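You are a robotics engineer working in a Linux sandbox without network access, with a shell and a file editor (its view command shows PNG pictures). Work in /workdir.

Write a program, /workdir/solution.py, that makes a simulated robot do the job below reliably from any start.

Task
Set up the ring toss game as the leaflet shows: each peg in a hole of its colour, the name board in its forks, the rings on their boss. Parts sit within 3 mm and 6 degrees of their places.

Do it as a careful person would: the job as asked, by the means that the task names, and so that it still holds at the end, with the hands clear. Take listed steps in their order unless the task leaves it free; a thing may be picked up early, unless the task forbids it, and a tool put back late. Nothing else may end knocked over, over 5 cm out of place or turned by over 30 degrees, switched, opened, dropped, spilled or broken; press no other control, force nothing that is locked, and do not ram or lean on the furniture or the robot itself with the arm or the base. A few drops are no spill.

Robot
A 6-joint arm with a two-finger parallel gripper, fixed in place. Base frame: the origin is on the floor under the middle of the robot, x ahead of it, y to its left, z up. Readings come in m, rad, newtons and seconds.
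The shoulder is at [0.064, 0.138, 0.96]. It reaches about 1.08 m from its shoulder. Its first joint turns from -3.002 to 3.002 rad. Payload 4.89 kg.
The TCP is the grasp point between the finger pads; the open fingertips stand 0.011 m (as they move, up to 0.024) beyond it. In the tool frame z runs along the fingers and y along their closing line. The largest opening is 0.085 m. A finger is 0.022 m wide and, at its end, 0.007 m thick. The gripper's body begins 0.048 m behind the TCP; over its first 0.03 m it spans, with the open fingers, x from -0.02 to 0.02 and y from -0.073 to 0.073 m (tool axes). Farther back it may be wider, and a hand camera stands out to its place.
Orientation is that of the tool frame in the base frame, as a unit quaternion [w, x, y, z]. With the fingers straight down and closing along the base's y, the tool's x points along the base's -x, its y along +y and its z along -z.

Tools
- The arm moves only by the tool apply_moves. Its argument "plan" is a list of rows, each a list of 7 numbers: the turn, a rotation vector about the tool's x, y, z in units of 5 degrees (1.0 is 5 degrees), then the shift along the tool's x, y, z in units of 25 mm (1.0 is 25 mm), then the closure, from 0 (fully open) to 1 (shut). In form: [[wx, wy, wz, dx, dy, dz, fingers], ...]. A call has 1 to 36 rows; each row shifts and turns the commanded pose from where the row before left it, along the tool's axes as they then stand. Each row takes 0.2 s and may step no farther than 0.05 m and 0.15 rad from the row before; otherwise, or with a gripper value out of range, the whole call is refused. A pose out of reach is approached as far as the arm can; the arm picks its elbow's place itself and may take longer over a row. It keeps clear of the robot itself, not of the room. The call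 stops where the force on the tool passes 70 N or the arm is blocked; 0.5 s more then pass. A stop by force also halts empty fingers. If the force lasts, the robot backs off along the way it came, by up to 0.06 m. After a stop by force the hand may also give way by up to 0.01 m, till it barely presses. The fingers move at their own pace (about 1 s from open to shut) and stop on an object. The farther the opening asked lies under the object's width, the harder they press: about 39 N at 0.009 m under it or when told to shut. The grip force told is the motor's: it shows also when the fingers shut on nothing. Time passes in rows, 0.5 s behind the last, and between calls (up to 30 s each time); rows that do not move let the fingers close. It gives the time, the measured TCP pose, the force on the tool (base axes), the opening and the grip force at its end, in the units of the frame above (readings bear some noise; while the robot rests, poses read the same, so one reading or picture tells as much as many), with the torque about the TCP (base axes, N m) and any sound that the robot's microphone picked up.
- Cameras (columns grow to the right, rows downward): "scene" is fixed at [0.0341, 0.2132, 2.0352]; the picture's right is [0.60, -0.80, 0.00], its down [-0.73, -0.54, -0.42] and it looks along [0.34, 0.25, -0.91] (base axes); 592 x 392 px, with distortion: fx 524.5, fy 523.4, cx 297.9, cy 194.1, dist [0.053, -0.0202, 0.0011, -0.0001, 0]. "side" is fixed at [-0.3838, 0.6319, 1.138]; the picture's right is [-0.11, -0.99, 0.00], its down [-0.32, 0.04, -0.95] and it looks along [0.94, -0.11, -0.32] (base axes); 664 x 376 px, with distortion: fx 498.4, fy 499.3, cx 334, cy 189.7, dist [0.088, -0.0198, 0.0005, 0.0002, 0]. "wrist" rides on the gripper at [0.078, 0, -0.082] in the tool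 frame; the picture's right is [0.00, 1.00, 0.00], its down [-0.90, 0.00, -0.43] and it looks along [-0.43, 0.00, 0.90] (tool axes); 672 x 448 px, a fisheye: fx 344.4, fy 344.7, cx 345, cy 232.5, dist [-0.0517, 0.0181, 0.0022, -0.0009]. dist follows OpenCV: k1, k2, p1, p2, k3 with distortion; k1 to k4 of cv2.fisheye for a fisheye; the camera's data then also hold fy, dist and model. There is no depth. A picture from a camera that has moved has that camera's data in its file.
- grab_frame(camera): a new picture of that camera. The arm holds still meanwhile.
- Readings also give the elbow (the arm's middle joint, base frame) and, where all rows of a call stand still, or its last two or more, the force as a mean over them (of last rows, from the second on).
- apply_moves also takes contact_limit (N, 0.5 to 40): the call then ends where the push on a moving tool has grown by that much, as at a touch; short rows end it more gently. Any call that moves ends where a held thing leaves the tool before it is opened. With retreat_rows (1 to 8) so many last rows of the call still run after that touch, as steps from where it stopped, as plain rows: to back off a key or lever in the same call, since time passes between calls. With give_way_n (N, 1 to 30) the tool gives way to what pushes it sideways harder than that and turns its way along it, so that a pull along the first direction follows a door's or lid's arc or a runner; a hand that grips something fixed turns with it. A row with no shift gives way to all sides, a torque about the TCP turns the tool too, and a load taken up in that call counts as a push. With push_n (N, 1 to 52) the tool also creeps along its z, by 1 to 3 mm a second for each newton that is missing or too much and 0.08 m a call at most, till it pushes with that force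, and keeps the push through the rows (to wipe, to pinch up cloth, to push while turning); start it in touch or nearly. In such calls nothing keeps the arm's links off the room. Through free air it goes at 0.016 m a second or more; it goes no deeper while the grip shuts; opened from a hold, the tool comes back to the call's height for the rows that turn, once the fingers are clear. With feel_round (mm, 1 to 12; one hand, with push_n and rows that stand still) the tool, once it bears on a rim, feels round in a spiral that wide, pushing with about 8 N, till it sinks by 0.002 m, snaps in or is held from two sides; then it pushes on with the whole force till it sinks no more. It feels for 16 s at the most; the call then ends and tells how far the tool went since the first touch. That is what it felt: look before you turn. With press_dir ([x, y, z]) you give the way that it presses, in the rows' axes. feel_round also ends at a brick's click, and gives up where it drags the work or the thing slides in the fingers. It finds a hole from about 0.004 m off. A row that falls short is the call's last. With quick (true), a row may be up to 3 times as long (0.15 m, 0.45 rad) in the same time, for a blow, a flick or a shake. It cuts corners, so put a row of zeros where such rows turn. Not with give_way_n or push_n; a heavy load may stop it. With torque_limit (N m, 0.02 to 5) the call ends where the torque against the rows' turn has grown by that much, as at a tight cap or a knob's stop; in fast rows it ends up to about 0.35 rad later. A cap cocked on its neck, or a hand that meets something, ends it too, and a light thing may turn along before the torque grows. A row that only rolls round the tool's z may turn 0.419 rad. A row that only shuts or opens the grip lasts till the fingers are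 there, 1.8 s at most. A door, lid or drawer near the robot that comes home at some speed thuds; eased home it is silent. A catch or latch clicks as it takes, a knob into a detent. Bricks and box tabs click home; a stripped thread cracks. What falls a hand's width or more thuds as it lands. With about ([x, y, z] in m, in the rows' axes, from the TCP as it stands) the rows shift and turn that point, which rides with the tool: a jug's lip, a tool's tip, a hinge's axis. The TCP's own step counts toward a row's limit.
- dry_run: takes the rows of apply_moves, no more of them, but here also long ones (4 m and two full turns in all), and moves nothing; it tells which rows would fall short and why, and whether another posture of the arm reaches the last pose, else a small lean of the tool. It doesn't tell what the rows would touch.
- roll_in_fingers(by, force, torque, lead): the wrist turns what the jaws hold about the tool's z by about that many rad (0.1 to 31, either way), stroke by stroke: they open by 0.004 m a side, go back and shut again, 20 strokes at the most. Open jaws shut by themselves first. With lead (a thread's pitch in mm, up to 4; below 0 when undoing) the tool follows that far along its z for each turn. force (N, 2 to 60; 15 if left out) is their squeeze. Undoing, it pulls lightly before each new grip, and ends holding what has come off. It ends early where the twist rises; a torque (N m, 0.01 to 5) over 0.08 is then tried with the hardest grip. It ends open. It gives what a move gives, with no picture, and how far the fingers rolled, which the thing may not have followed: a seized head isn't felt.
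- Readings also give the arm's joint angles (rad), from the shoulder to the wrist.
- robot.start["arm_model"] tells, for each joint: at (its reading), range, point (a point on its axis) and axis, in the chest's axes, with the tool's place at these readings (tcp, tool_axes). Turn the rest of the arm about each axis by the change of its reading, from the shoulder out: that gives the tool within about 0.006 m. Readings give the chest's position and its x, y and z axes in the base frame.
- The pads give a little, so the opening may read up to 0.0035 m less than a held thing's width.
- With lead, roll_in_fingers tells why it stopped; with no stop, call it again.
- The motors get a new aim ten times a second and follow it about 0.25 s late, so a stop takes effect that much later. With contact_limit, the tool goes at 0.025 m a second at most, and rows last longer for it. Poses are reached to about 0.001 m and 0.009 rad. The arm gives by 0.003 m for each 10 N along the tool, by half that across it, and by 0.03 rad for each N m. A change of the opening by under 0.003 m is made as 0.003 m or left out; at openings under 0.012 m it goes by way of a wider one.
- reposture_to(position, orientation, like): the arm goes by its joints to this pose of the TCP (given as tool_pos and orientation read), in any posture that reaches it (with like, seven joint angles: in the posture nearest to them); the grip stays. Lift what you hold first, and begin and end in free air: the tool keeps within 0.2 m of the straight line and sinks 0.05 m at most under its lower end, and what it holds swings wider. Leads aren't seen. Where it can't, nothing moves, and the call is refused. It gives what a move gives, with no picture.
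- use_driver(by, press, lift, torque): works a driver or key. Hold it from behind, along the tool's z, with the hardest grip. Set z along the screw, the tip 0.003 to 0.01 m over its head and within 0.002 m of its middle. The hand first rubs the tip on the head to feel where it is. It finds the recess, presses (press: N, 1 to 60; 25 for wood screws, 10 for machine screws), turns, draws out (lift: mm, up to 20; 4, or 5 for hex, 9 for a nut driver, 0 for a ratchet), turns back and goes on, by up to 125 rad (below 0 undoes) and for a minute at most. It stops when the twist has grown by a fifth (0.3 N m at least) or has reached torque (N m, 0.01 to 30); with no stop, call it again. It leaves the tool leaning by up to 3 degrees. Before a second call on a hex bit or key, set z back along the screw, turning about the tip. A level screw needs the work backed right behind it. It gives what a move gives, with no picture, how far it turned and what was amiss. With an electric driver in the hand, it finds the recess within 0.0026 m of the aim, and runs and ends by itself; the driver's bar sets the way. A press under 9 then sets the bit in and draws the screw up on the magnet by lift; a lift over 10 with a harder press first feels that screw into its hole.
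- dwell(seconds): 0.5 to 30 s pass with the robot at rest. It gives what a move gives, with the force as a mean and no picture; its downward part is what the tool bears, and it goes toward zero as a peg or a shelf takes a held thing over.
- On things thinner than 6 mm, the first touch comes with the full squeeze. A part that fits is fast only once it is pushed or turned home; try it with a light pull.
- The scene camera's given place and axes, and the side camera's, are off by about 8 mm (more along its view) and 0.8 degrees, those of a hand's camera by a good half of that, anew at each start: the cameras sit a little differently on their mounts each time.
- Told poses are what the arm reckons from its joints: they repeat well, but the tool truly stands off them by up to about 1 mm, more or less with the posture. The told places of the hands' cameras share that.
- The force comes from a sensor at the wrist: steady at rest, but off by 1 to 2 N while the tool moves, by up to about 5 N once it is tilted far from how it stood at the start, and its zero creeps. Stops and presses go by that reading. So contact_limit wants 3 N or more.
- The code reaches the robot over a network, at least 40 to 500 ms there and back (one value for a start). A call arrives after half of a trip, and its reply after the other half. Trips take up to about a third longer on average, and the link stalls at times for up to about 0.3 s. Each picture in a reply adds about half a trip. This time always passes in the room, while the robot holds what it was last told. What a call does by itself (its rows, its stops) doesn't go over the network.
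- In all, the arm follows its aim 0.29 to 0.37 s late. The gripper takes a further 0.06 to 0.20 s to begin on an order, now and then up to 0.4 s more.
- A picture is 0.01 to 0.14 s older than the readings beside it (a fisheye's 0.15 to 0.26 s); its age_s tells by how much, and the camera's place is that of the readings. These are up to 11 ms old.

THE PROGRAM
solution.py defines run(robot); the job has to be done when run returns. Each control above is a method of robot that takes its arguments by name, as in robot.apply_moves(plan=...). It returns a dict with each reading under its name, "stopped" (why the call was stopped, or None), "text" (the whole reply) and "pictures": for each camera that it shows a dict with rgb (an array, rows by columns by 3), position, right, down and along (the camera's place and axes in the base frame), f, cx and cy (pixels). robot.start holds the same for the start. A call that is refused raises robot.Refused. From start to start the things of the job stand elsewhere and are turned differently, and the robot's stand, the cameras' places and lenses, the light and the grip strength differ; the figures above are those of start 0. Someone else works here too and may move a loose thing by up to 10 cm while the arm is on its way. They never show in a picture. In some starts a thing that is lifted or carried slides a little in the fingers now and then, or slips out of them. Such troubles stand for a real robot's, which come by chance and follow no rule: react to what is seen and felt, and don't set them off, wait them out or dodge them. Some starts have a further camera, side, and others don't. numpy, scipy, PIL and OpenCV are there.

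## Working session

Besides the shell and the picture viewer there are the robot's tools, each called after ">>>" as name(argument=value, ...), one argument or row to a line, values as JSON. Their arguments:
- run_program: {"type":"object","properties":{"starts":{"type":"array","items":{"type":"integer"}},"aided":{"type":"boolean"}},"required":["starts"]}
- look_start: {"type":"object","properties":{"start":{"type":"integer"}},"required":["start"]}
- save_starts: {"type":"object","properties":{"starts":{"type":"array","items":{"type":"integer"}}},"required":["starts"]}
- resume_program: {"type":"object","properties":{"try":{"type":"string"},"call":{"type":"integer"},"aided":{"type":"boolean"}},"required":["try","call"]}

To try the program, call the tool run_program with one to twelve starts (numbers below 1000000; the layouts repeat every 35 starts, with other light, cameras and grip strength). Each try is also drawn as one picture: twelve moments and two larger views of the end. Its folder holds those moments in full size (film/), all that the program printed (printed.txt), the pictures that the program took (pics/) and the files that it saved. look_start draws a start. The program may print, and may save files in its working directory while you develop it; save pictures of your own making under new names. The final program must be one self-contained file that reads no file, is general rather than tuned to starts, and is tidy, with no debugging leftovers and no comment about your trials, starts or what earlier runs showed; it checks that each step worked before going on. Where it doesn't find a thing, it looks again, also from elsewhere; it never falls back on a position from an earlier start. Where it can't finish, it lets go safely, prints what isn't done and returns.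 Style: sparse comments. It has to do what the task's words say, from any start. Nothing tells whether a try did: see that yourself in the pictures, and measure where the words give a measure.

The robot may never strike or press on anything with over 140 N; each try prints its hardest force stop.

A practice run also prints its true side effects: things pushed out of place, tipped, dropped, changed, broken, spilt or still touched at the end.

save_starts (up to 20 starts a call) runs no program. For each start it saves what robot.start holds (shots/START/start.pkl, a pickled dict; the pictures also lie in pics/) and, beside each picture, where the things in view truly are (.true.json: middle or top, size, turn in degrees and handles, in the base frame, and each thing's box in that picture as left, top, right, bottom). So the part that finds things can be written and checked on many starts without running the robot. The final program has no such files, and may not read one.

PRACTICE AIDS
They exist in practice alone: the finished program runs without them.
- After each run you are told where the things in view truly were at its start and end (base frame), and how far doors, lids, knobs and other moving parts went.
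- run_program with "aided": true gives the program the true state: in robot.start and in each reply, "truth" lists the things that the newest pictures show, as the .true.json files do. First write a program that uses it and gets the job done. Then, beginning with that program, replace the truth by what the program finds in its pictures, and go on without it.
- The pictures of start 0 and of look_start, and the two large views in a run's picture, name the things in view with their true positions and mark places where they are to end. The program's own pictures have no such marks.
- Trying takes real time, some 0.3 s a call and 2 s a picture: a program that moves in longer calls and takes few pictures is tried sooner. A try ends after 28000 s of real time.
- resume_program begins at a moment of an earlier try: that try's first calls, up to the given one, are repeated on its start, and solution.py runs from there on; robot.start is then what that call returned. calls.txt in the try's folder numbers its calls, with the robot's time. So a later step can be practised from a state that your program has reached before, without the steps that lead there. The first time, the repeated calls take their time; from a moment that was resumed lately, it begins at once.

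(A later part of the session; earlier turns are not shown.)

```bash
cd /workdir && cat src/a_geom.py src/b1_model.py src/b2_view.py
```

```text
"""Sets up the ring toss game in the leaflet's order: forks, name board, pegs, rings."""
import collections
import copy
import functools
import itertools

import cv2
import numpy as np
from scipy.ndimage import maximum_filter1d
from scipy.spatial.transform import Rotation

MM = 0.001
UP = np.array([0.0, 0.0, 1.0])


# ---------------------------------------------------------------- geometry

def shift(x=0.0, y=0.0, z=0.0):
    T = np.eye(4)
    T[:3, 3] = x, y, z
    return T


def turn(x=0.0, y=0.0, z=0.0):
    T = np.eye(4)
    T[:3, :3] = cv2.Rodrigues(np.array([x, y, z], float))[0]
    return T


def frame(origin, axes):
    T = shift(*origin)
    u, _, vt = np.linalg.svd(axes)
    T[:3, :3] = u @ vt
    return T


def invert(T):
    out = np.eye(4)
    out[:3, :3] = T[:3, :3].T
    out[:3, 3] = -T[:3, 3] @ T[:3, :3]
    return out


def carry(T, points):
    return np.asarray(points, float) @ T[:3, :3].T + T[:3, 3]


def rotvec(R):
    return Rotation.from_matrix(R[:3, :3]).as_rotvec()


def heading(T):
    return np.arctan2(T[1, 0], T[0, 0])


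def lean(T):
    return np.arccos(np.clip(T[2, 2], -1, 1))


def distance(A, B):
    return np.linalg.norm(A[:3, 3] - B[:3, 3])


def at_height(T, z):
    return shift(z=z - T[2, 3]) @ T


def lift(T, dz):
    return shift(z=dz) @ T


def hand_down(point, yaw):
    """Tool pose with the fingers straight down and the camera's side facing yaw."""
    return shift(*point) @ turn(z=yaw) @ turn(x=np.pi)


def unit(v):
    return v / (np.linalg.norm(v, axis=-1, keepdims=True) + 1e-12)


def wrap(angle, period=2 * np.pi):
    return (angle + period / 2) % period - period / 2


def between(A, B, step, angle):
    """Evenly spaced poses from just after A up to B."""
    spin = rotvec(invert(A) @ B)
    count = int(max(distance(A, B) / step, np.linalg.norm(spin) / angle)) + 1
    return [shift(*(B - A)[:3, 3] * t) @ A @ turn(*spin * t) for t in np.arange(1, count + 1) / count]


class Solid:
    """A box, or an upright cylinder inside that box, between two corners given in mm."""

    def __init__(self, low, high, round_=False, colour=None):
        self.round, self.colour = round_, colour
        self.half = (np.array(high) - low) * MM / 2
        self.radius = np.linalg.norm(self.half)
        self.centre = shift(*(np.array(high) + low) * MM / 2)

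    def at(self, T):
        moved = copy.copy(self)
        moved.centre = T @ self.centre
        return moved

    def local(self, points):
        return (points - self.centre[:3, 3]) @ self.centre[:3, :3]

    def gap(self, points):
        q = np.abs(self.local(points))
        if self.round:
            q = np.stack([np.hypot(q[:, 0], q[:, 1]), q[:, 2]], 1) - self.half[1:]
        else:
            q = q - self.half

    def entry(self, origins, rays, margin=0.0):
        """How far each ray runs till it enters the solid."""
        o, d, half = self.local(origins), rays @ self.centre[:3, :3] + 1e-12, np.maximum(self.half + margin, 1e-4)
        a, b = (-half - o) / d, (half - o) / d
        enter, leave = np.minimum(a, b).max(-1), np.maximum(a, b).min(-1)
        if self.round:
            o, d = o[..., :2], d[..., :2]
            middle = -(o * d).sum(-1) / (d * d).sum(-1)
            spare = half[0] ** 2 - ((o + middle[..., None] * d) ** 2).sum(-1)
            chord = np.sign(spare) * np.sqrt(np.abs(spare) / (d * d).sum(-1))
            enter, leave = np.maximum(enter, middle - chord), np.minimum(leave, middle + chord)
        return np.where((enter < leave) & (leave > 0), enter, np.inf)

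    def corners(self):
        return carry(self.centre, self.half * list(itertools.product((-1, 1), repeat=3)))

    def surface(self, step):
        grid = np.meshgrid(*[np.linspace(-1, 1, int(np.ceil(2 * h / step)) + 1) for h in self.half])
        q = np.stack(grid, -1).reshape(-1, 3)
        q = q[np.abs(q).max(1) > 0.999]
        if self.round:
            q[:, :2] = unit(q[:, :2]) * np.abs(q[:, :2]).max(1, keepdims=True)
        return carry(self.centre, q * self.half)

    def border(self, inset):
        """Points round the top face, that far inside its edge."""
        t, one = np.linspace(-0.85, 0.85, 7), np.ones(7)
        sides = np.vstack([np.c_[t, one], np.c_[t, -one], np.c_[one, t], np.c_[-one, t]])
        xy = sides * self.half[:2] - np.fix(sides) * np.minimum(inset, self.half[:2])
        return carry(self.centre, np.c_[xy, np.full(len(xy), self.half[2])])


def gaps(points, solids, far=0.04):
    """How near the points come to each solid, counted up to far."""
    low, high = points.min(0) - far, points.max(0) + far
    out = np.full(len(solids), far)
    for i, solid in enumerate(solids):
        middle, reach = solid.centre[:3, 3], np.abs(solid.centre[:3, :3]) @ solid.half
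        if (middle + reach > low).all() and (middle - reach < high).all():
            out[i] = min(far, solid.gap(points).min())
    return out


# ---------------------------------------------------------------- the game's parts (mm)

TENON = 14 * MM
BOARD_TOP = 24 * MM
HOLES = [(("yellow", "blue", "red")[(col - row) % 3], -110 + 75 * col, 62 - 72 * row)
         for row in range(3) for col in range(3)]
BOSS = (118, -80)
SLOT_FLOOR = 50


def circle(radius, z=0.0, x=0.0, y=0.0, count=24):
    a = np.arange(count) * 2 * np.pi / count
    return np.c_[x + radius * np.cos(a), y + radius * np.sin(a), np.full(count, z)] * MM


def cylinder(radius, low, high, x=0, y=0, colour=None):
    return Solid((x - radius, y - radius, low), (x + radius, y + radius, high), True, colour)


def poses(points):
    return [shift(*np.array(point) * MM) for point in points]


class Shape:
    """A kind of thing: solids for collisions, coloured convex pieces for its outline, and for a part
    points along its core, half its thickness and its places on the board."""

    def __init__(self, name, solids, pieces, core=(), girth=0.0, places=(), length=0.0):
        self.name, self.solids, self.pieces = name, solids, pieces
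        self.colour = pieces[0][0]
        self.core, self.girth, self.length = np.array(core, float) * MM, girth * MM, length * MM
        self.places = poses(places)
        self.skin = np.vstack([s.surface(4 * MM if len(core) else 0.05) for s in solids])

    def at(self, T):
        return [s.at(T) for s in self.solids]


def peg_shape(colour, length):
    profile = ((7.2, 14.4), (7.8, 15.4), (7.8, length - 5.5), (6.2, length - 2.3), (4.2, length - 0.3))
    body = np.vstack([circle(*ring) for ring in profile])
    core = [(0, 0, z) for z in ((14 + length) / 2, *np.linspace(20, length - 7, 4))]
    return Shape(colour + " peg", [cylinder(8, 14, length, colour=colour), cylinder(5, 0, 14)], [(colour, body)],
                 core, 8, [(x, y, 10) for c, x, y in HOLES if c == colour], length)


def fork_shape():
    stem = Solid((-10, -11, 14), (10, 11, SLOT_FLOOR))
    prongs = [Solid((-10, y, SLOT_FLOOR - 1), (10, y + 6.5, 75)) for y in (-11, 4.5)]
    return Shape("fork", [Solid((-10, -11, 14), (10, 11, 75), colour="green"), cylinder(5, 0, 14)],
                 [("green", s.corners()) for s in [stem, *prongs]],
                 [(0, 0, z) for z in (40, 21, 30, 50, 58)], 10, [(-115, 112, 10), (45, 112, 10)], 75)


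def sign_shape():
    solids = [Solid((-100, -4, 12), (100, 4, 60)), Solid((-69, -4, 0), (69, 4, 13))]
    top_edge = solids[0].corners()[1::2]
    return Shape("name board", solids, [("white", top_edge)],
                 [(x, 0, 60) for x in (0, -90, -45, 45, 90)], 4, [(-35, 112, 48)])


def ring_shape():
    body = np.vstack([circle(29.5 + 6 * np.cos(a), 6 + 6 * np.sin(a), count=40) for a in np.linspace(-1.2, 1.2, 7)])
    shape = Shape("ring", [cylinder(35, 0, 12, colour="orange")], [("orange", body)],
                  circle(29.5, 6, count=10) / MM, 6, [(*BOSS, z) for z in (24, 36, 48)])
    shape.skin = np.vstack([circle(29.5 + 6 * np.cos(a), 6 + 6 * np.sin(a), count=40) for a in np.arange(8) * np.pi / 4])
    return shape


def slab_shape(name, colour, slab, *others):
    return Shape(name, [slab, *others], [(colour, slab.corners())])


PEGS = {colour: peg_shape(colour, length) for colour, length in (("blue", 94), ("yellow", 79), ("red", 64))}
FORK, SIGN, RING = fork_shape(), sign_shape(), ring_shape()
STEPS = [FORK, SIGN, *PEGS.values(), RING]

BOARD = Shape("board",
              [Solid((-160, -135, 0), (160, 135, 24)), cylinder(21, 24, 60, *BOSS), cylinder(15, 60, 68, *BOSS),
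               *[cylinder(21, 23, 24, x, y, colour) for colour, x, y in HOLES]],
              [(colour, circle(21, 24, x, y, 40)) for colour, x, y in HOLES])
RACK = slab_shape("rack", "brown", Solid((-80, -80, 0), (80, 80, 22)))
RACK_HOLES = poses(itertools.product((-50, 0, 50), (-50, 0, 50), [8]))
TRAY = slab_shape("tray", "brown", Solid((-123, -113, 0), (123, 110, 8)),
                  *[cylinder(13, 8, 22, x) for x in (-50, 50)],
                  *[Solid((x - 9, 63, 8), (x + 9, 87, 18)) for x in (-45, 45)])
CLIPS = shift(0, 75 * MM, 8 * MM)
LEAFLET = slab_shape("leaflet", "white", Solid((-210, 0, -1), (210, 297, 0), colour="white").at(turn(x=np.pi / 3)),
                     Solid((-210, 0, 0), (210, 180, 1)))
BEHIND_BOARD = shift(y=183 * MM)
TABLE = Solid((-900, -500, -60), (900, 700, 0))


# ---------------------------------------------------------------- the hand (tool frame)

HEADROOM = 0.115
LENS = np.array([0.078, 0.0, -0.082])
PAD_MIDDLE = 5 * MM
HAND_BODY = [Solid((-20, -42, -90), (20, 42, -48)), cylinder(42, -190, -62), Solid((35, -22, -125), (104, 22, -66))]


def finger_reach(opening):
    """How far the fingertips stand beyond the TCP."""
    return np.sqrt(0.057 ** 2 - (opening / 2 - 0.005) ** 2) - 0.0325


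def finger_solids(opening):
    """Tip, pad and the three links behind them, for both fingers."""
    h, tip = opening / 2 / MM, finger_reach(opening) / MM
    joint, knuckle = np.array([0, h + 25.7, tip - 51]), np.array([0, min(55.5 + 0.3 * h, 62.5), -63 - 0.57 * h])
    link = joint - knuckle
    along = shift(*knuckle * MM) @ turn(x=np.arctan2(-link[1], link[2]))
    one = [Solid((-11, h, tip - 10), (11, h + 7.5, tip)), Solid((-11, h, tip - 38), (11, h + 11.5, tip - 10)),
           Solid((-18, h, -50), (18, h + 34, tip - 38)), Solid((-14, -12, 0), (14, 7, np.linalg.norm(link))).at(along),
           Solid((-14, 30, -95), (14, knuckle[1] + 7, knuckle[2]))]
    return [solid.at(turn(z=a)) for solid in one for a in (0, np.pi)]


@functools.cache
def hand_skin(opening):
    solids = finger_solids(opening) + HAND_BODY
    steps = [4, 4, 6, 6] + [10] * 6 + [12] * 3
    return np.vstack([solid.surface(step * MM) for solid, step in zip(solids, steps)])


# ---------------------------------------------------------------- pictures

def ramp(x, a, b):
    return np.clip((x - a) / (b - a), 0, 1)


# hues (degrees), least saturation across them, most saturation, least value, channel mix for edges
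PAINTS = {"red": ((-20, 14), (0.42, 0.55), 2, 0.1, (1, -1, 0)),
          "orange": ((15, 36), (0.66, 0.56), 2, 0.5, (1, -0.3, -0.7)),
          "yellow": ((33, 64), (0.74, 0.38), 2, 0.25, (0.3, 0.7, -1)),
          "green": ((62, 180), (0.36, 0.25, 0.15, 0.15, 0.25), 2, 0.07, (-1, 1, 0)),
          "blue": ((195, 255), (0.28, 0.28), 2, 0.08, (-1, 0, 1)),
          "white": ((-70, 310), (-1, -1), 0.21, 0.3, (-0.7, 0, 1)),
          "brown": ((12, 33), (0.2, 0.2), 0.72, 0.1, (0.5, -1, 0))}
VIVID = ("red", "orange", "yellow", "green", "blue")


class View:
    def __init__(self, picture, mount=None, hand=()):
        self.rgb = np.asarray(picture["rgb"], np.float32)
        self.told = frame(picture["position"], np.c_[picture["right"], picture["down"], picture["along"]])
        self.focal = np.array([picture["f"], picture.get("fy", picture["f"])])
        self.middle = np.array([picture["cx"], picture["cy"]])
        self.k = np.r_[picture.get("dist", ()), np.zeros(5)]
        self.fisheye = picture.get("model") == "fisheye"
        self.hand = list(hand)
        self.maps = {}
        self.remount(np.eye(4) if mount is None else mount)

    def remount(self, mount):
        self.pose = self.told @ mount
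        self.eye = self.pose[:3, 3]

    def seen_from(self, T):
        """The same picture with its camera given in the frame T, and nothing taken as hidden."""
        view = copy.copy(self)
        view.told, view.hand = invert(T) @ self.pose, []
        view.remount(np.eye(4))
        return view

    def project(self, points):
        q, k = (points - self.eye) @ self.pose[:3, :3], self.k
        r = np.hypot(q[..., 0], q[..., 1]) + 1e-12
        if self.fisheye:
            t = np.minimum(np.arctan2(r, q[..., 2]), 1.5)
            s = t * t
            xy = q[..., :2] * (t * (1 + s * (k[0] + s * (k[1] + s * (k[2] + s * k[3])))) / r)[..., None]
        else:
            depth = np.maximum(q[..., 2], r / 1.2)
            x, y = q[..., 0] / depth, q[..., 1] / depth
            s = x * x + y * y
            g = 1 + s * (k[0] + s * (k[1] + s * k[4]))
            xy = np.stack([x * g + 2 * k[2] * x * y + k[3] * (s + 2 * x * x),
                           y * g + k[2] * (s + 2 * y * y) + 2 * k[3] * x * y], -1)
        return xy * self.focal + self.middle

    def rays(self, pixels):
        xy = (np.asarray(pixels, float) - self.middle) / self.focal
        if self.fisheye:
            xy = cv2.fisheye.undistortPoints(xy[:, None], np.eye(3), self.k[:4])
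        else:
            xy = cv2.undistortPoints(xy[:, None], np.eye(3), self.k[:5])
        return unit(np.c_[xy[:, 0], np.ones(len(xy))]) @ self.pose[:3, :3].T

    def inside(self, pixels, border=4):
        height, width = self.rgb.shape[:2]
        u, v = pixels[..., 0], pixels[..., 1]
        ok = (u > border) & (v > border) & (u < width - 1 - border) & (v < height - 1 - border)
        return ok & (np.linalg.norm((pixels - self.middle) / self.focal, axis=-1) < 0.93)

    def sees(self, points, others=(), colour=None):
        """Whether each point is in plain view, and not seen against something else of its colour."""
        ok = self.inside(self.project(points))
        depths = np.linalg.norm(points - self.eye, axis=1)
        rays = (points - self.eye) / depths[:, None]
        for solids, margin in ((self.hand, 1.5 * MM), (others, -0.5 * MM)):
            for solid in solids:
                middle = solid.centre[:3, 3] - self.eye
                near = ok & (middle @ middle - (rays @ middle) ** 2 < (solid.radius + 3 * MM) ** 2)
                if near.any():
                    alike = colour is not None and solid.colour == colour
                    entry = solid.entry(self.eye, rays[near], 1.5 * MM if alike else margin)
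                    ok[near] = np.isinf(entry) if alike else entry > depths[near]
        return ok

    @staticmethod
    def sample(image, pixels):
        flat = pixels.reshape(-1, 2).astype(np.float32)
        if not len(flat):
            return np.zeros(pixels.shape[:-1] + image.shape[2:])
        padded = np.vstack([flat, np.zeros((-len(flat) % 512, 2), np.float32)]).reshape(-1, 512, 2)
        out = cv2.remap(image, padded, None, cv2.INTER_LINEAR).reshape((-1,) + image.shape[2:])
        return out[:len(flat)].reshape(pixels.shape[:-1] + image.shape[2:])

    def map(self, kind, colour=None):
        if (kind, colour) not in self.maps:
            self.maps[kind, colour] = getattr(self, "make_" + kind)(colour).astype(np.float32)
        return self.maps[kind, colour]

    def make_hsv(self, _):
        return cv2.cvtColor(cv2.GaussianBlur(self.rgb, (0, 0), 0.7) / 255, cv2.COLOR_RGB2HSV)

    def make_paint(self, colour):
        """From 0 to 1, how surely each pixel has this colour."""
        hue, saturation, value = cv2.split(self.map("hsv"))
        (low, high), least, most, darkest, _ = PAINTS[colour]
        hue = (hue + 60) % 360 - 60
        vividness = np.minimum(saturation - np.interp(hue, np.linspace(low, high, len(least)), least), most - saturation)
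        return (ramp(np.minimum(hue - low, high - hue), -2.5, 2.5) * ramp(vividness, -0.06, 0.06)
                * ramp(value, 0.75 * darkest, 1.25 * darkest))

    def make_contrast(self, colour):
        return cv2.GaussianBlur(self.rgb @ np.array(PAINTS[colour][4], np.float32), (0, 0), 0.6)

    def make_patch(self, colour):
        """The pixels of this colour, with highlights, print and the forks' dark slots filled in."""
        size = {"green": 15, "white": 9}.get(colour, 3)
        mask = (self.map("paint", colour) > 0.5).astype(np.uint8)
        return cv2.morphologyEx(mask, cv2.MORPH_CLOSE, np.ones((size, size)))

    def make_depth(self, colour):
        """How many pixels deep each pixel lies in a patch of this colour."""
        return cv2.distanceTransform(self.map("patch", colour).astype(np.uint8), cv2.DIST_L2, 5)

    def make_painted(self, _):
        return cv2.dilate(np.max([self.map("paint", colour) for colour in VIVID], 0), np.ones((3, 3)))
```

```bash
cd /workdir && cat src/b3_fit.py src/b4_find.py
```

```text
# ---------------------------------------------------------------- fitting outlines

def outline(view, shape, T, spacing):
    """Points on the shape's outline (own frame), their outward normals in the picture, and their colours."""
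    hulls = []
    for _, vertices in shape.pieces:
        pixels = view.project(carry(T, vertices))
        order = cv2.convexHull(pixels.astype(np.float32), returnPoints=False)[:, 0]
        hulls.append((vertices[order], pixels[order]))
    points, normals, colours = [], [], []
    for (colour, _), (vertices, pixels) in zip(shape.pieces, hulls):
        run = np.r_[0, np.cumsum(np.linalg.norm(np.roll(pixels, -1, 0) - pixels, axis=1))]
        at = np.arange(spacing / 2, run[-1], spacing)
        i = np.searchsorted(run, at) - 1
        along = np.roll(vertices, -1, 0)[i] - vertices[i]
        p = vertices[i] + along * ((at - run[i]) / (run[i + 1] - run[i]))[:, None]
        uv = view.project(carry(T, p))
        tangent = unit(view.project(carry(T, p + 1e-4 * unit(along))) - uv)
        n = np.c_[tangent[:, 1], -tangent[:, 0]]
        keep = np.ones(len(p), bool)
        for _, other in hulls:
            if other is not pixels and shape is not BOARD:
                side = unit(np.roll(other, -1, 0) - other)
                offset = (uv + 2 * n)[:, None] - other
                keep &= (offset[..., 0] * side[:, 1] - offset[..., 1] * side[:, 0]).max(1) > 0
        points.append(p[keep])
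        normals.append(n[keep])
        colours += [colour] * keep.sum()
    return np.vstack(points), np.vstack(normals), np.array(colours)


def edge_strength(view, colour, line):
    """Along each line of half-pixel steps, how strongly the colour ends there."""
    level = view.sample(view.map("contrast", colour), line)
    paint = view.sample(view.map("paint", colour), line)
    drop = level[:, 4:-6] - level[:, 6:-4]
    within, beyond = np.maximum(paint[:, :-10], paint[:, 2:-8]), np.minimum(paint[:, 10:], paint[:, 8:-2])
    return drop, drop * (within > 0.4) * ((beyond < 0.6) | (colour not in VIVID)) * (drop > 3)


class Edges:
    """The colour edges that one view shows near a shape's outline."""

    def __init__(self, view, shape, T, reach, others=(), spacing=3.0):
        self.view = view
        points, normals, colours = outline(view, shape, T, spacing)
        seen = view.sees(carry(T, points), others, None if shape is BOARD else shape.colour)
        points, normals, colours = points[seen], normals[seen], colours[seen]
        pixels = view.project(carry(T, points))
        steps = np.arange(-reach - 3, reach + 3.1, 0.5)
        offsets = np.full(len(points), np.nan)
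        for colour in set(colours):
            rows = np.flatnonzero(colours == colour)
            drop, strength = edge_strength(view, colour, pixels[rows, None] + steps[:, None] * normals[rows, None])
            peak = (drop[:, 1:-1] >= drop[:, :-2]) & (drop[:, 1:-1] > drop[:, 2:])
            rating = strength[:, 1:-1] * peak / (1 + (steps[6:-6] / reach) ** 2)
            best, row = rating.argmax(1), np.arange(len(rows))
            a, b, c = (drop[row, best + i] for i in range(3))
            fine = 0.25 * (a - c) / np.minimum(a - 2 * b + c, -1e-6)
            offsets[rows] = np.where(rating[row, best] > 0, steps[6 + best] + fine, np.nan)
        found = np.isfinite(offsets)
        self.expected = len(points)
        self.points, self.normals, self.offsets = points[found], normals[found], offsets[found]
        self.pixels = pixels[found] + self.offsets[:, None] * self.normals

    def misses(self, T):
        return ((self.view.project(carry(T, self.points)) - self.pixels) * self.normals).sum(1)


FREE = (0, 1, 2, 3, 4, 5)
UPRIGHT = (0, 1, 2, 5)
SLIDING = (0, 1, 5)
BETWEEN_PADS = (0, 2, 4)


def nudge(T, pivot, motion):
    """T shifted and turned about a point of its own, along the base axes."""
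    centre = carry(T, pivot)
    return shift(*centre + motion[:3]) @ turn(*motion[3:]) @ shift(*-centre) @ T


def solve(residuals, count, scale, damping, rounds=6):
    """Robust damped Gauss-Newton from zero."""
    x = np.zeros(count)
    for _ in range(rounds):
        r = residuals(x)
        J = np.stack([(residuals(x + 1e-5 * e) - r) / 1e-5 for e in np.eye(count)], 1)
        w = 1 / (1 + (r / scale) ** 2)
        x -= np.linalg.solve((J.T * w) @ J + np.diag(damping), (J.T * w) @ r + damping * x)
    return x


def fit(views, shape, T, free=FREE, others=(), reaches=(6, 3, 2), stiffness=1.0):
    """Moves the shape till its outline lies on the edges that the views show."""
    pivot = np.vstack([v for _, v in shape.pieces]).mean(0)
    basis = np.eye(6)[:, list(free)]
    damping = stiffness * np.array([1e5, 1e5, 1e5, 1e2, 1e2, 1e2])[list(free)]
    for reach in reaches:
        found = [e for e in (Edges(v, shape, T, reach, others) for v in views) if len(e.points) > 3]
        if not found:
            break

        def residuals(x):
            moved = nudge(T, pivot, basis @ x)
            return np.concatenate([e.misses(moved) for e in found])

        T = nudge(T, pivot, basis @ solve(residuals, len(free), reach / 3, damping, 3))
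    return T


def agreement(views, shape, T, others=(), tolerance=1.2):
    """For each view, how many outline points it should show and how well edges back them."""
    found = [Edges(v, shape, T, 3, others) for v in views]
    backed = [np.exp(-0.5 * (e.offsets / tolerance) ** 2).sum() for e in found]
    return np.array([e.expected for e in found]), np.array(backed)


def quality(views, shape, T, others=(), tolerance=1.2):
    expected, backed = agreement(views, shape, T, others, tolerance)
    return backed.sum() / (expected.sum() + 10)


# ---------------------------------------------------------------- finding the board

def search_board(view, heights, around, span):
    """The board's pose that best matches the coloured discs, and about how many of them it matches."""
    cell = 5 * MM
    axis = np.arange(-span, span, cell)
    r = np.hypot(*np.mgrid[-7:8, -7:8]) * cell / MM
    disc, halo = (r > 8) & (r < 19), (r > 26) & (r < 34)
    kernel = (disc / disc.sum() - halo / halo.sum()).astype(np.float32)
    best = (0.0, None)
    for z in heights:
        grid = np.stack(np.meshgrid(around[0] + axis, around[1] + axis, [z + BOARD_TOP]), -1)[:, :, 0]
        pixels = view.project(grid)
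        maps = {c: np.pad(np.maximum(cv2.filter2D(view.sample(view.map("paint", c), pixels), -1, kernel), 0), 32)
                for c in PEGS}
        if sum(m.max() for m in maps.values()) * 3 < best[0]:
            continue
        for yaw in np.radians(np.arange(0, 360, 3)):
            cells = np.rint(carry(turn(z=yaw), [(x, y, 0) for _, x, y in HOLES]) * MM / cell).astype(int) + 32
            total = sum(maps[c][v:v + len(axis), u:u + len(axis)] for (c, _, _), (u, v, _) in zip(HOLES, cells))
            v, u = np.unravel_index(total.argmax(), total.shape)
            if total[v, u] > best[0]:
                best = (total[v, u], shift(*grid[v, u, :2], z) @ turn(z=yaw))
    return best


def calibrate(sightings, board):
    """The wrist camera's error of place and the board's pose, from the discs' edges in several views."""
    def unpack(x):
        return shift(*x[:3]) @ turn(*x[3:6]), nudge(board, np.zeros(3), np.r_[x[6:9], 0, 0, x[9]])

    def residuals(x):
        mount, T = unpack(x)
        for edges in sightings:
            edges.view.remount(mount)
        return np.concatenate([edges.misses(T) + x[10] for edges in sightings])

    x = solve(residuals, 11, 3.0, np.r_[[1e4] * 3, [1e4] * 3, [1.0] * 5], 10)
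    return (*unpack(x), np.percentile(np.abs(residuals(x)), 85))


# ---------------------------------------------------------------- finding the rack, tray, leaflet and name board

def hunt(views, face, colour, guess, spread, others=()):
    """The pose near the guess at which the face's border best parts this colour from what lies round it."""
    random = np.random.default_rng(0)
    inner = np.vstack([face.border(d * MM) for d in (3, 9)])
    outer = np.vstack([face.border(-d * MM) for d in (6, 16)])

    def rate(motions):
        turns = Rotation.from_rotvec(motions[:, 3:]).as_matrix() @ guess[:3, :3]
        inside, outside = (np.einsum("nij,pj->npi", turns, p) + (guess[:3, 3] + motions[:, :3])[:, None]
                           for p in (inner, outer))
        total, count = np.zeros(len(motions)), np.full(len(motions), 0.5 * len(inner) * len(views))
        for view in views:
            a, b = view.project(inside), view.project(outside)
            seen = view.sees(inside.reshape(-1, 3), others).reshape(a.shape[:2]) & view.inside(b)
            seen &= view.sample(view.map("painted"), b) < 0.5
            step = view.sample(view.map("contrast", colour), a) - view.sample(view.map("contrast", colour), b)
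            total += (seen * np.clip(step / 15, 0, 1) * view.sample(view.map("paint", colour), a)).sum(1)
            count += seen.sum(1)
        return total / count

    spread = np.array(spread, float)
    motions = random.uniform(-1, 1, (2000, 6)) * spread
    for scale in (0.1, 0.06, 0.035, 0.02, 0.01):
        best = motions[np.argsort(-rate(motions))[:25]]
        motions = np.vstack([best, np.repeat(best, 12, 0) + random.normal(size=(300, 6)) * spread * scale])
    return nudge(guess, np.zeros(3), motions[rate(motions).argmax()])


# ---------------------------------------------------------------- finding pegs, forks and rings

def solidity(views, shape, points, others):
    """From 0 to 1, how well each point fits the inside of such a part in all views."""
    yes, count = np.zeros(len(points)), np.full(len(points), 0.7)
    for view in views:
        pixels = view.project(points)
        radius = shape.girth * view.focal[0] / np.linalg.norm(points - view.eye, axis=1)
        depth = np.minimum(view.sample(view.map("depth", shape.colour), pixels) / (0.8 * radius), 1)
        covered = (depth == 0) & (view.sample(view.map("painted"), pixels) > 0.5)
        tells = view.sees(points, others, shape.colour) & ~covered
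        yes += tells * depth
        count += tells * np.where(depth > 0, 1, 2)
    return yes / count


def seeds(views, shape, spot, others):
    """Points round a spot on the table that may lie inside a part of this shape."""
    points = [np.zeros((0, 3))]
    heights = spot[2] + np.arange(shape.girth, 0.1, 3 * MM)
    for view in views:
        depth = view.map("depth", shape.colour)
        v, u = np.nonzero((depth > 2) & (depth >= cv2.dilate(depth, np.ones((3, 3))) - 0.6))
        if len(u):
            rays = view.rays(np.c_[u, v][::len(u) // 1200 + 1])
            rays = rays[rays[:, 2] < -0.35]
            points.append((view.eye + rays * ((heights[:, None] - view.eye[2]) / rays[:, 2])[..., None]).reshape(-1, 3))
    points = np.vstack(points)
    points = points[np.linalg.norm((points - spot)[:, :2], axis=1) < 0.2]
    points = points[np.unique(np.rint(points / (3 * MM)), axis=0, return_index=True)[1]]
    rating = solidity(views, shape, points, others)
    order = np.argsort(-rating)[:2000]
    return points[order[rating[order] > 0.4]]


def attitudes(shape):
    around = np.radians(np.arange(0, 360, 15))
    if shape is RING:
        return [turn(z=a) @ turn(x=x, y=y) for a in around for x, y in ((0, 0), (0.35, 0), (-0.35, 0), (0, 0.35))]
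    return [np.eye(4)] + [turn(z=a) @ turn(y=np.radians(t)) for t in (20, 40, 55, 72, 90) for a in around]


def guesses(views, shape, spot, others):
    """Rough poses of parts that the views show and the others don't explain, the likeliest first."""
    points, turns = seeds(views, shape, spot, others), attitudes(shape)
    if not len(points):
        return
    cores = points[:, None, None] + [carry(R, shape.core - shape.core[0]) for R in turns]
    keys = np.rint(cores.reshape(-1, 3) / (2 * MM)).astype(np.int64) @ (1, 1 << 20, 1 << 40)
    cells, index = np.unique(keys, return_index=True, return_inverse=True)[1:]
    values = solidity(views, shape, cores.reshape(-1, 3)[cells], others)[index].reshape(cores.shape[:3])
    rating = (2 * values.mean(2) + values.min(2)) / 3 * (cores[..., 2].min(2) > spot[2] + 2 * MM)
    rating[:, 0] *= 1.08
    while rating.max() > 0.25:
        i, j = np.unravel_index(rating.argmax(), rating.shape)
        T = shift(*points[i]) @ turns[j] @ shift(*-shape.core[0])
        yield T
        rating[(shape.solids[0].at(T).gap(cores.reshape(-1, 3)).reshape(values.shape) < 3 * MM).all(2)] = 0


def tenon_evidence(views, T, others):
    """How clearly the views show both sides of a tenon where this pose has it."""
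    total, count = 0.0, 1.0
    axis = carry(T, [(0, 0, z * MM) for z in (3, 5, 7, 9)])
    for view in views:
        if view.sees(axis, others).all():
            side = np.cross(T[:3, 2], unit(axis[1] - view.eye))
            weight = np.linalg.norm(side) ** 2
            across = np.array([-8, -7, -3, -2, 2, 3, 7, 8])[:, None] * MM * unit(side)
            grey = np.log(view.sample(view.rgb, view.project(axis[:, None] + across)).mean((0, 2)) + 10)
            out_a, in_a, in_b, out_b = grey.reshape(4, 2).mean(1)
            total += weight * np.clip(min(abs(in_a - out_a), abs(in_b - out_b)) / 0.15, 0, 1)
            count += weight
    return total / count


def slot_evidence(views, T, others):
    """How much the fork's slot differs from the faces beside it."""
    faces = [((s, 0, 0), [(10 * s, 0, z) for z in (57, 62, 67)], [(10 * s, 0, z) for z in (35, 40, 45)])
             for s in (1, -1)]
    faces.append(((0, 0, 1), [(x, 0, 75) for x in (-3, 0, 3)], [(0, y, 75) for y in (-8.5, 8.5)]))
    total, count = 0.0, 1.0
    for view, (normal, slot, face) in itertools.product(views, faces):
        slot, face = carry(T, np.array(slot) * MM), carry(T, np.array(face) * MM)
        facing = unit(view.eye - slot[1]) @ T[:3, :3] @ normal
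        if facing > 0.25 and view.sees(np.vstack([slot, face]), others).all():
            inner, outer = (view.sample(view.rgb, view.project(p))[:, 1].mean() + 5 for p in (slot, face))
            total += facing * np.clip(abs(np.log(outer / inner)) / 0.4, 0, 1)
            count += facing
    return total / count


def merit(views, shape, T, others):
    value = quality(views, shape, T, others, 0.6)
    if shape is FORK:
        value += 0.15 * slot_evidence(views, T, others)
    if shape.length:
        value += 0.2 * (tenon_evidence(views, T, others) if lean(T) > 0.5 else 0.5) + 0.1 * T[2, 2]
    return value


def flipped(shape, T):
    return T @ shift(z=TENON + shape.length) @ turn(x=np.pi)


def squared(shape, T):
    """The pose set upright or lying level where it nearly is; a round part's y-axis is made level."""
    pivot, axis = shape.core.mean(0) * (0, 0, 1), T[:3, 2]
    if lean(T) < 0.09:
        return shift(*carry(T, pivot)) @ turn(z=heading(T)) @ shift(*-pivot)
    flat = abs(axis[2]) < 0.12
    axis = unit(axis * (1, 1, not flat))
    y = unit(np.cross(UP, axis))
    out = frame(carry(T, pivot), np.c_[np.cross(y, axis), y, axis]) @ shift(*-pivot)
    if shape in (FORK, SIGN):
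        roll = heading(invert(out) @ T)
        out = out @ turn(z=roll - wrap(roll, np.pi / 2) * (flat or abs(wrap(roll, np.pi / 2)) < 0.15))
    return out


def refine(views, shape, T, others):
    for reaches in ((6, 3), (3,)):
        T = squared(shape, fit(views, shape, T, FREE, others, reaches))
    return fit(views, shape, T, UPRIGHT, others, (2,))


def best_variant(views, shape, T, others):
    """Tries the ways round that look alike from afar."""
    ways = [T]
    if shape.length and lean(T) > 0.5:
        ways.append(flipped(shape, T))
    if shape.length and 0.09 < lean(T) < 0.8:
        ways.append(shift(*carry(T, shape.core[0]) - shape.core[0]))
    if shape is FORK:
        ways = [way @ turn(z=a) for way in ways for a in np.arange(0, np.pi, np.pi / (2 if lean(way) > 0.5 else 4))]
    ways = [refine(views, shape, way, others) for way in ways]
    return max(ways, key=lambda way: merit(views, shape, way, others))


def painted_share(views, points, colour, others):
    """How many looks at the points show this colour, and how many don't."""
    yes = count = 0.0
    for view in views:
        values = view.sample(view.map("patch", colour), view.project(points[view.sees(points, others, colour)]))
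        yes, count = yes + values.sum(), count + len(values)
    return yes, count - yes


def backed_by(views, shape, T, others):
    expected, backed = agreement(views, shape, T, others)
    yes, no = painted_share(views, carry(T, shape.core), shape.colour, others)
    showing = (backed > np.maximum(0.35 * expected, 8)).sum()
    return backed.sum() > 0.5 * expected.sum() and showing >= min(2, len(views)) and yes >= 1.5 * no


def silhouette(view, pieces):
    mask = np.zeros(view.rgb.shape[:2], np.uint8)
    for vertices in pieces:
        cv2.fillConvexPoly(mask, cv2.convexHull(np.rint(view.project(vertices)).astype(np.int32)), 1)
    return mask


def in_hand(view, shape, tool, held, others):
    """The part's pose in the tool frame, after it may have slid down or swung between the pads."""
    alike = [s.corners() for s in others if s.colour == shape.colour and view.sees(s.centre[None, :3, 3])[0]]
    patch, lit = view.map("patch", shape.colour), ramp(view.map("hsv")[..., 2], 0.15, 0.3)
    votes = (patch * (1 - silhouette(view, alike)) - (1 - patch) * lit) * (shape is not SIGN)
    view = view.seen_from(tool)
    aside = shift(y=np.clip((fit([view], shape, held, (1,), (), (5, 3)) - held)[1, 3], -MM, MM))

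    def measure(T):
        mask = silhouette(view, [carry(aside @ T, vertices) for _, vertices in shape.pieces])
        (expected,), (backed,) = agreement([view], shape, aside @ T, (), 1.5)
        return np.array([(mask * votes).sum(), backed - 0.35 * expected]), np.array([mask.sum(), expected])

    def rate(T):
        return (measure(T)[0] / scale).sum()

    scale = measure(held)[1] + 1
    down = unit(-tool[2, :3] * (1, 0, 1) + (0, 0, 0.01))
    slid = max((shift(*down * s * MM) @ held for s in np.arange(-6, 44, 1.5)), key=rate)
    if rate(slid) < rate(held) + 0.17:
        slid = held
    pivot = shift(z=finger_reach(2 * shape.girth) - 12 * MM)
    swings = (pivot @ turn(y=a) @ invert(pivot) @ T for T in (slid, held) for a in np.arange(-0.9, 0.92, 0.04))
    swung = max(swings, key=rate)
    return swung if rate(swung) > rate(slid) + 0.25 else slid
```

```bash
cd /workdir && cat src/b5_world.py src/c_arm.py
```

```text
# ---------------------------------------------------------------- what is where

class Thing:
    def __init__(self, shape, pose):
        self.shape, self.pose = shape, pose

    @property
    def middle(self):
        return carry(self.pose, self.shape.solids[0].centre[:3, 3])


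class World:
    def __init__(self, board):
        self.fixtures = {BOARD: board, LEAFLET: board @ BEHIND_BOARD}
        self.located = set()
        self.parts = []

    @property
    def board(self):
        return self.fixtures[BOARD]

    @property
    def table(self):
        return self.board[2, 3]

    def solids(self, *skip):
        things = [part for part in self.parts if part not in skip]
        things += [Thing(shape, pose) for shape, pose in self.fixtures.items() if shape not in skip]
        return [TABLE.at(self.board)] + [solid for thing in things for solid in thing.shape.at(thing.pose)]

    def sits_at(self, part, place):
        error = invert(self.board @ place) @ part.pose
        turned = part.shape in (FORK, SIGN) and abs(wrap(heading(error), np.pi)) > 0.12
        return np.hypot(*error[:2, 3]) < 5 * MM and abs(error[2, 3]) < 3.5 * MM and lean(error) < 0.1 and not turned

    def placed(self, part):
        return any(self.sits_at(part, place) for place in part.shape.places)

    def of(self, shape):
        return [part for part in self.parts if part.shape is shape]

    def missing(self):
        return sum(len(shape.places) for shape in STEPS) - len(self.parts)

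    def on_board(self, part):
        return (np.abs(carry(invert(self.board), part.middle))[:2] < BOARD.solids[0].half[:2]).all()

    def vacancies(self, shape):
        return [self.board @ place for place in shape.places
                if not any(self.sits_at(part, place) for part in self.of(shape))]

    def settled(self, shape, T, others):
        """The pose raised or lowered a little onto what is under it; None where it floats or sinks in."""
        skin = carry(T, shape.skin)
        body = skin[shape.skin[:, 2] > TENON - MM] if shape.length else skin
        if 0.1 < lean(T) and abs(T[2, 2]) > 0.01:
            return T if gaps(body, others).min() > -4 * MM and gaps(skin, others).min() < 4 * MM else None
        for points in (body, skin) if lean(T) < 0.1 else (skin,):
            down = np.tile(-UP, (len(points), 1))
            drops = np.min([solid.entry(points + 6 * MM * UP, down) for solid in others], 0) - 6 * MM
            drop = drops[drops > -5 * MM].min(initial=1)
            if abs(drop) < 5 * MM and np.mean(drops < -5 * MM) < 0.2:
                return lift(T, -drop)
        return None

    def move_board(self, pose):
        motion = pose @ invert(self.board)
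        for part in [part for part in self.parts if self.placed(part)]:
            part.pose = motion @ part.pose
        self.fixtures[BOARD] = pose

    def track_board(self, views, closely):
        """Follows the board; tells whether it had been moved."""
        others = self.solids(BOARD) + BOARD.at(self.board)[1:3]
        expected, backed = agreement(views, BOARD, self.board, others, 2.5)
        moved, T = backed.sum() < 0.3 * expected.sum(), self.board
        if expected.sum() < 100 or not (moved or closely):
            return False
        if moved:
            score, T = max((search_board(v, [self.table], T[:2, 3], 0.35) for v in views), key=lambda found: found[0])
            if score < 1.5:
                return False
            T, others = fit(views, BOARD, T, SLIDING, (), (12, 6), 0.01), ()
        T = fit(views, BOARD, T, SLIDING, others, (4, 2), 30)
        if quality(views, BOARD, T, others) < 0.4:
            return False
        self.move_board(T)
        return moved

    def track_fixture(self, shape, views, spot):
        others, face = self.solids(shape)[1:], shape.solids[0]

        def rating(T):
            expected, backed = agreement(views, shape, T, others, 2.5)
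            yes, no = painted_share(views, carry(T, face.border(7 * MM)), shape.colour, others)
            return min((backed.sum() + 20) / (expected.sum() + 50), (yes + 2) / (yes + no + 4)), expected.sum()

        guess = self.fixtures.get(shape, shift(*spot[:2], self.table) @ turn(z=heading(self.board)))
        views = [v for v in views if face.at(guess).gap(v.eye[None])[0] < 0.4]
        if not views or face.at(guess).gap(spot[None])[0] > 0.2:
            return
        before, evidence = rating(guess) if shape in self.located else (0, np.inf)
        if before > 0.45 or evidence < 200:
            return
        T = hunt(views, face, shape.colour, guess, (0.13, 0.13, 0, 0, 0, 0.35))
        T = fit(views, shape, T, SLIDING, others, (8, 4, 2))
        after, evidence = rating(T)
        if after > max(0.5, before + 0.15) and evidence > 200:
            self.fixtures[shape] = T
            self.located.add(shape)

    def fitted(self, views, shape, guess, others):
        """The pose near the guess that the views back, or None."""
        views = views_of(views, carry(guess, shape.core[0]))
        if len(views) < 2:
            return None
        if shape is SIGN:
            T = hunt(views, SIGN.solids[0], "white", guess, (0.02, 0.02, 0.005, 0, 0, 0.08))
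            T = fit(views, SIGN, T, UPRIGHT, others, (6, 3, 2))
            return T if backed_by(views, SIGN, T, others) else None
        T = best_variant(views, shape, guess, others)
        return self.settled(shape, T, others) if backed_by(views, shape, T, others) else None

    def find(self, views, shape, spot):
        others, found = self.solids(), []
        if shape is SIGN:
            rough = [self.fixtures[base] @ place for base, place in ((BOARD, SIGN.places[0]), (TRAY, CLIPS))
                     if base in self.fixtures]
        else:
            rough = itertools.islice(guesses(views, shape, np.r_[spot[:2], self.table], others), 6)
            rough = itertools.chain(rough, self.vacancies(shape)[:shape is RING])
        for guess in rough:
            T = self.fitted(views, shape, guess, others)
            if T is not None:
                found.append((quality(views, shape, T, others), T))
                if found[-1][0] > 0.75:
                    break
        return max(found, key=lambda entry: entry[0])[1] if found else None

    def refit(self, views, part):
        others = self.solids(part)
        before = quality(views, part.shape, part.pose, others)
        if self.placed(part) and before > 0.55:
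            return
        T = self.fitted(views, part.shape, part.pose, others)
        if T is not None and (not self.placed(part) or quality(views, part.shape, T, others) > before + 0.25):
            part.pose = T

    def update(self, views, spot, radius):
        """Brings what lies round the spot in line with the views."""
        self.track_board(views, np.linalg.norm((spot - self.board[:3, 3])[:2]) < 0.12)
        for shape in (RACK, TRAY, LEAFLET):
            self.track_fixture(shape, views, spot)
        for part in list(self.parts):
            near, others = views_of(views, part.middle), self.solids(part)
            yes, no = painted_share(near, carry(part.pose, part.shape.core), part.shape.colour, others)
            if no > max(yes, 3):
                self.parts.remove(part)
        for shape in STEPS:
            while len(self.of(shape)) < len(shape.places) and (T := self.find(views, shape, spot)) is not None:
                self.parts.append(Thing(shape, T))
        for part in self.parts:
            if np.linalg.norm((part.middle - spot)[:2]) < radius:
                self.refit(views, part)


def views_of(views, point):
    return [v for v in views if np.linalg.norm(v.eye - point) < 0.45 and v.sees(point[None])[0]]


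# ---------------------------------------------------------------- arm

class Trouble(Exception):
    pass


class Kinematics:
    def __init__(self, start):
        model = start["arm_model"]
        self.joints = [i for i, axis in enumerate(model["axis"]) if np.any(axis)]
        chest = frame(start["chest position"], np.array(start["chest axes"]).T)
        self.rest = np.array(model["at"])[self.joints]
        self.range = np.array(model["range"])[self.joints]
        self.points = carry(chest, np.array(model["point"])[self.joints])
        self.axes = unit(np.array(model["axis"])[self.joints] @ chest[:3, :3].T)
        self.tool = chest @ frame(model["tcp"], np.array(model["tool_axes"]).T)

    def forward(self, q):
        T, points, axes = np.eye(4), [], []
        for point, axis, angle in zip(self.points, self.axes, q - self.rest):
            points.append(carry(T, point))
            axes.append(T[:3, :3] @ axis)
            T = T @ shift(*point) @ turn(*axis * angle) @ shift(*-point)
        return T @ self.tool, np.array(points), np.array(axes)

    def solve(self, goal, slack=0.0):
        """Joint angles for a tool pose in the starting posture, or None."""
        q = self.rest.copy()
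        here, there = self.tool[:2, 3] - self.points[0, :2], goal[:2, 3] - self.points[0, :2]
        q[0] += np.angle(complex(*there) / complex(*here))
        T = self.forward(q)[0]
        M = T[:3, :3].T @ goal[:3, :3]
        q[5] += np.arctan2(M[1, 0] - M[0, 1], M[0, 0] + M[1, 1])
        for _ in range(25):
            T, points, axes = self.forward(q)
            error = np.r_[goal[:3, 3] - T[:3, 3], rotvec(goal @ invert(T))]
            if np.linalg.norm(error) < 2e-4:
                q[5] = wrap(q[5])
                margin = np.minimum(q - self.range[:, 0], self.range[:, 1] - q) + slack
                fine = margin.min() > 0.16 and margin[2] > 0.3 and np.sin(q[4]) + slack > 0.35
                return q if fine else None
            J = np.vstack([np.cross(axes, T[:3, 3] - points).T, axes.T])
            step = np.linalg.solve(J.T @ J + 1e-4 * np.eye(6), J.T @ error)
            q += step * min(1.0, 0.5 / np.abs(step).max())
        return None

    def spheres(self, q):
        """Centres of the spheres that cover the forearm and the wrist."""
        T, p, axes = self.forward(q)
        hub = carry(T, [0, 0, -0.242])
        knee = hub + axes[4] * ((p[3] - hub) @ axes[4])
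        t = np.linspace(0, 1, 5)[:, None]
        links = [(p[2], p[3]), (p[3], knee), (knee, hub), (hub, p[5])]
        return np.vstack([a + t * (b - a) for a, b in links])


class Arm:
    FULL_OPENING = 0.0855

    def __init__(self, robot):
        self.robot = robot
        self.reading = robot.start
        self.model = Kinematics(robot.start)
        self.closure = float(np.clip(1 - self.width / self.FULL_OPENING, 0, 1))
        self.aim = self.pose
        self.settled = 1

    @property
    def pose(self):
        w, x, y, z = self.reading["orientation"]
        return frame(self.reading["tool_pos"], Rotation.from_quat([x, y, z, w]).as_matrix())

    @property
    def width(self):
        return self.reading["gripper_width"]

    def send(self, rows, **options):
        self.reading = self.robot.apply_moves(plan=[[float(v) for v in row] for row in rows], **options)
        return self.reading["stopped"]

    def resync(self):
        self.aim, self.settled = self.pose, 1

    def follow(self, path, step=0.04, **options):
        """Goes through the poses in straight lines; tells why it was stopped, if it was."""
        rows, T = [], self.aim
        for goal in path:
            for pose in between(T, goal, step, min(0.13, 6 * step)):
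                move, T = invert(T) @ pose, pose
                rows.append([*np.degrees(rotvec(move)) / 5, *move[:3, 3] / 0.025, self.closure])
        rows += [[0] * 6 + [self.closure]] * 2
        for first in range(0, len(rows), 36):
            stopped = self.send(rows[first:first + 36], **options)
            if stopped:
                self.resync()
                return stopped
        # Rows count from the commanded pose, which is never told; it is the mean of where the tool ends up.
        error = invert(T) @ self.pose
        if distance(T, self.pose) > 2.5 * MM or np.linalg.norm(rotvec(error)) > 0.025:
            self.resync()
        else:
            self.settled += 1
            gain = max(1 / self.settled, 0.15)
            self.aim = T @ shift(*gain * error[:3, 3]) @ turn(*gain * rotvec(error))
        return None

    def swing(self, start, goal, bow=0.0):
        """Close poses on a line, bowed towards the robot, that turn the hand the way its joints allow."""
        a, b = self.model.solve(start, slack=0.2), self.model.solve(goal, slack=0.2)
        if a is None:
            a = np.array(self.reading["joint angles"])[self.model.joints]
        if b is None:
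            return []
        count = int(max(np.linalg.norm(b[3:] - a[3:]) / 0.13, (distance(start, goal) + 2 * bow) / 0.025)) + 1
        path = [start]
        for t in np.arange(1, count) / count:
            point = start[:3, 3] + t * (goal[:3, 3] - start[:3, 3])
            point += bow * np.sin(np.pi * t) * unit((self.model.points[0] - point) * (1, 1, 0))
            path.append(frame(point, self.model.forward(a + t * (b - a))[0][:3, :3]))
        return path + [goal]

    def grip(self, opening):
        closure = float(np.clip(1 - opening / self.FULL_OPENING, 0, 1))
        if abs(closure - self.closure) > 0.01:
            self.closure = closure
            self.send([[0] * 6 + [closure]])

    def feel_round(self):
        stopped = self.send([[0] * 6 + [self.closure]] * 3, push_n=9, feel_round=6,
                            press_dir=[float(v) for v in -self.pose[2, :3]])
        self.resync()
        return stopped
```

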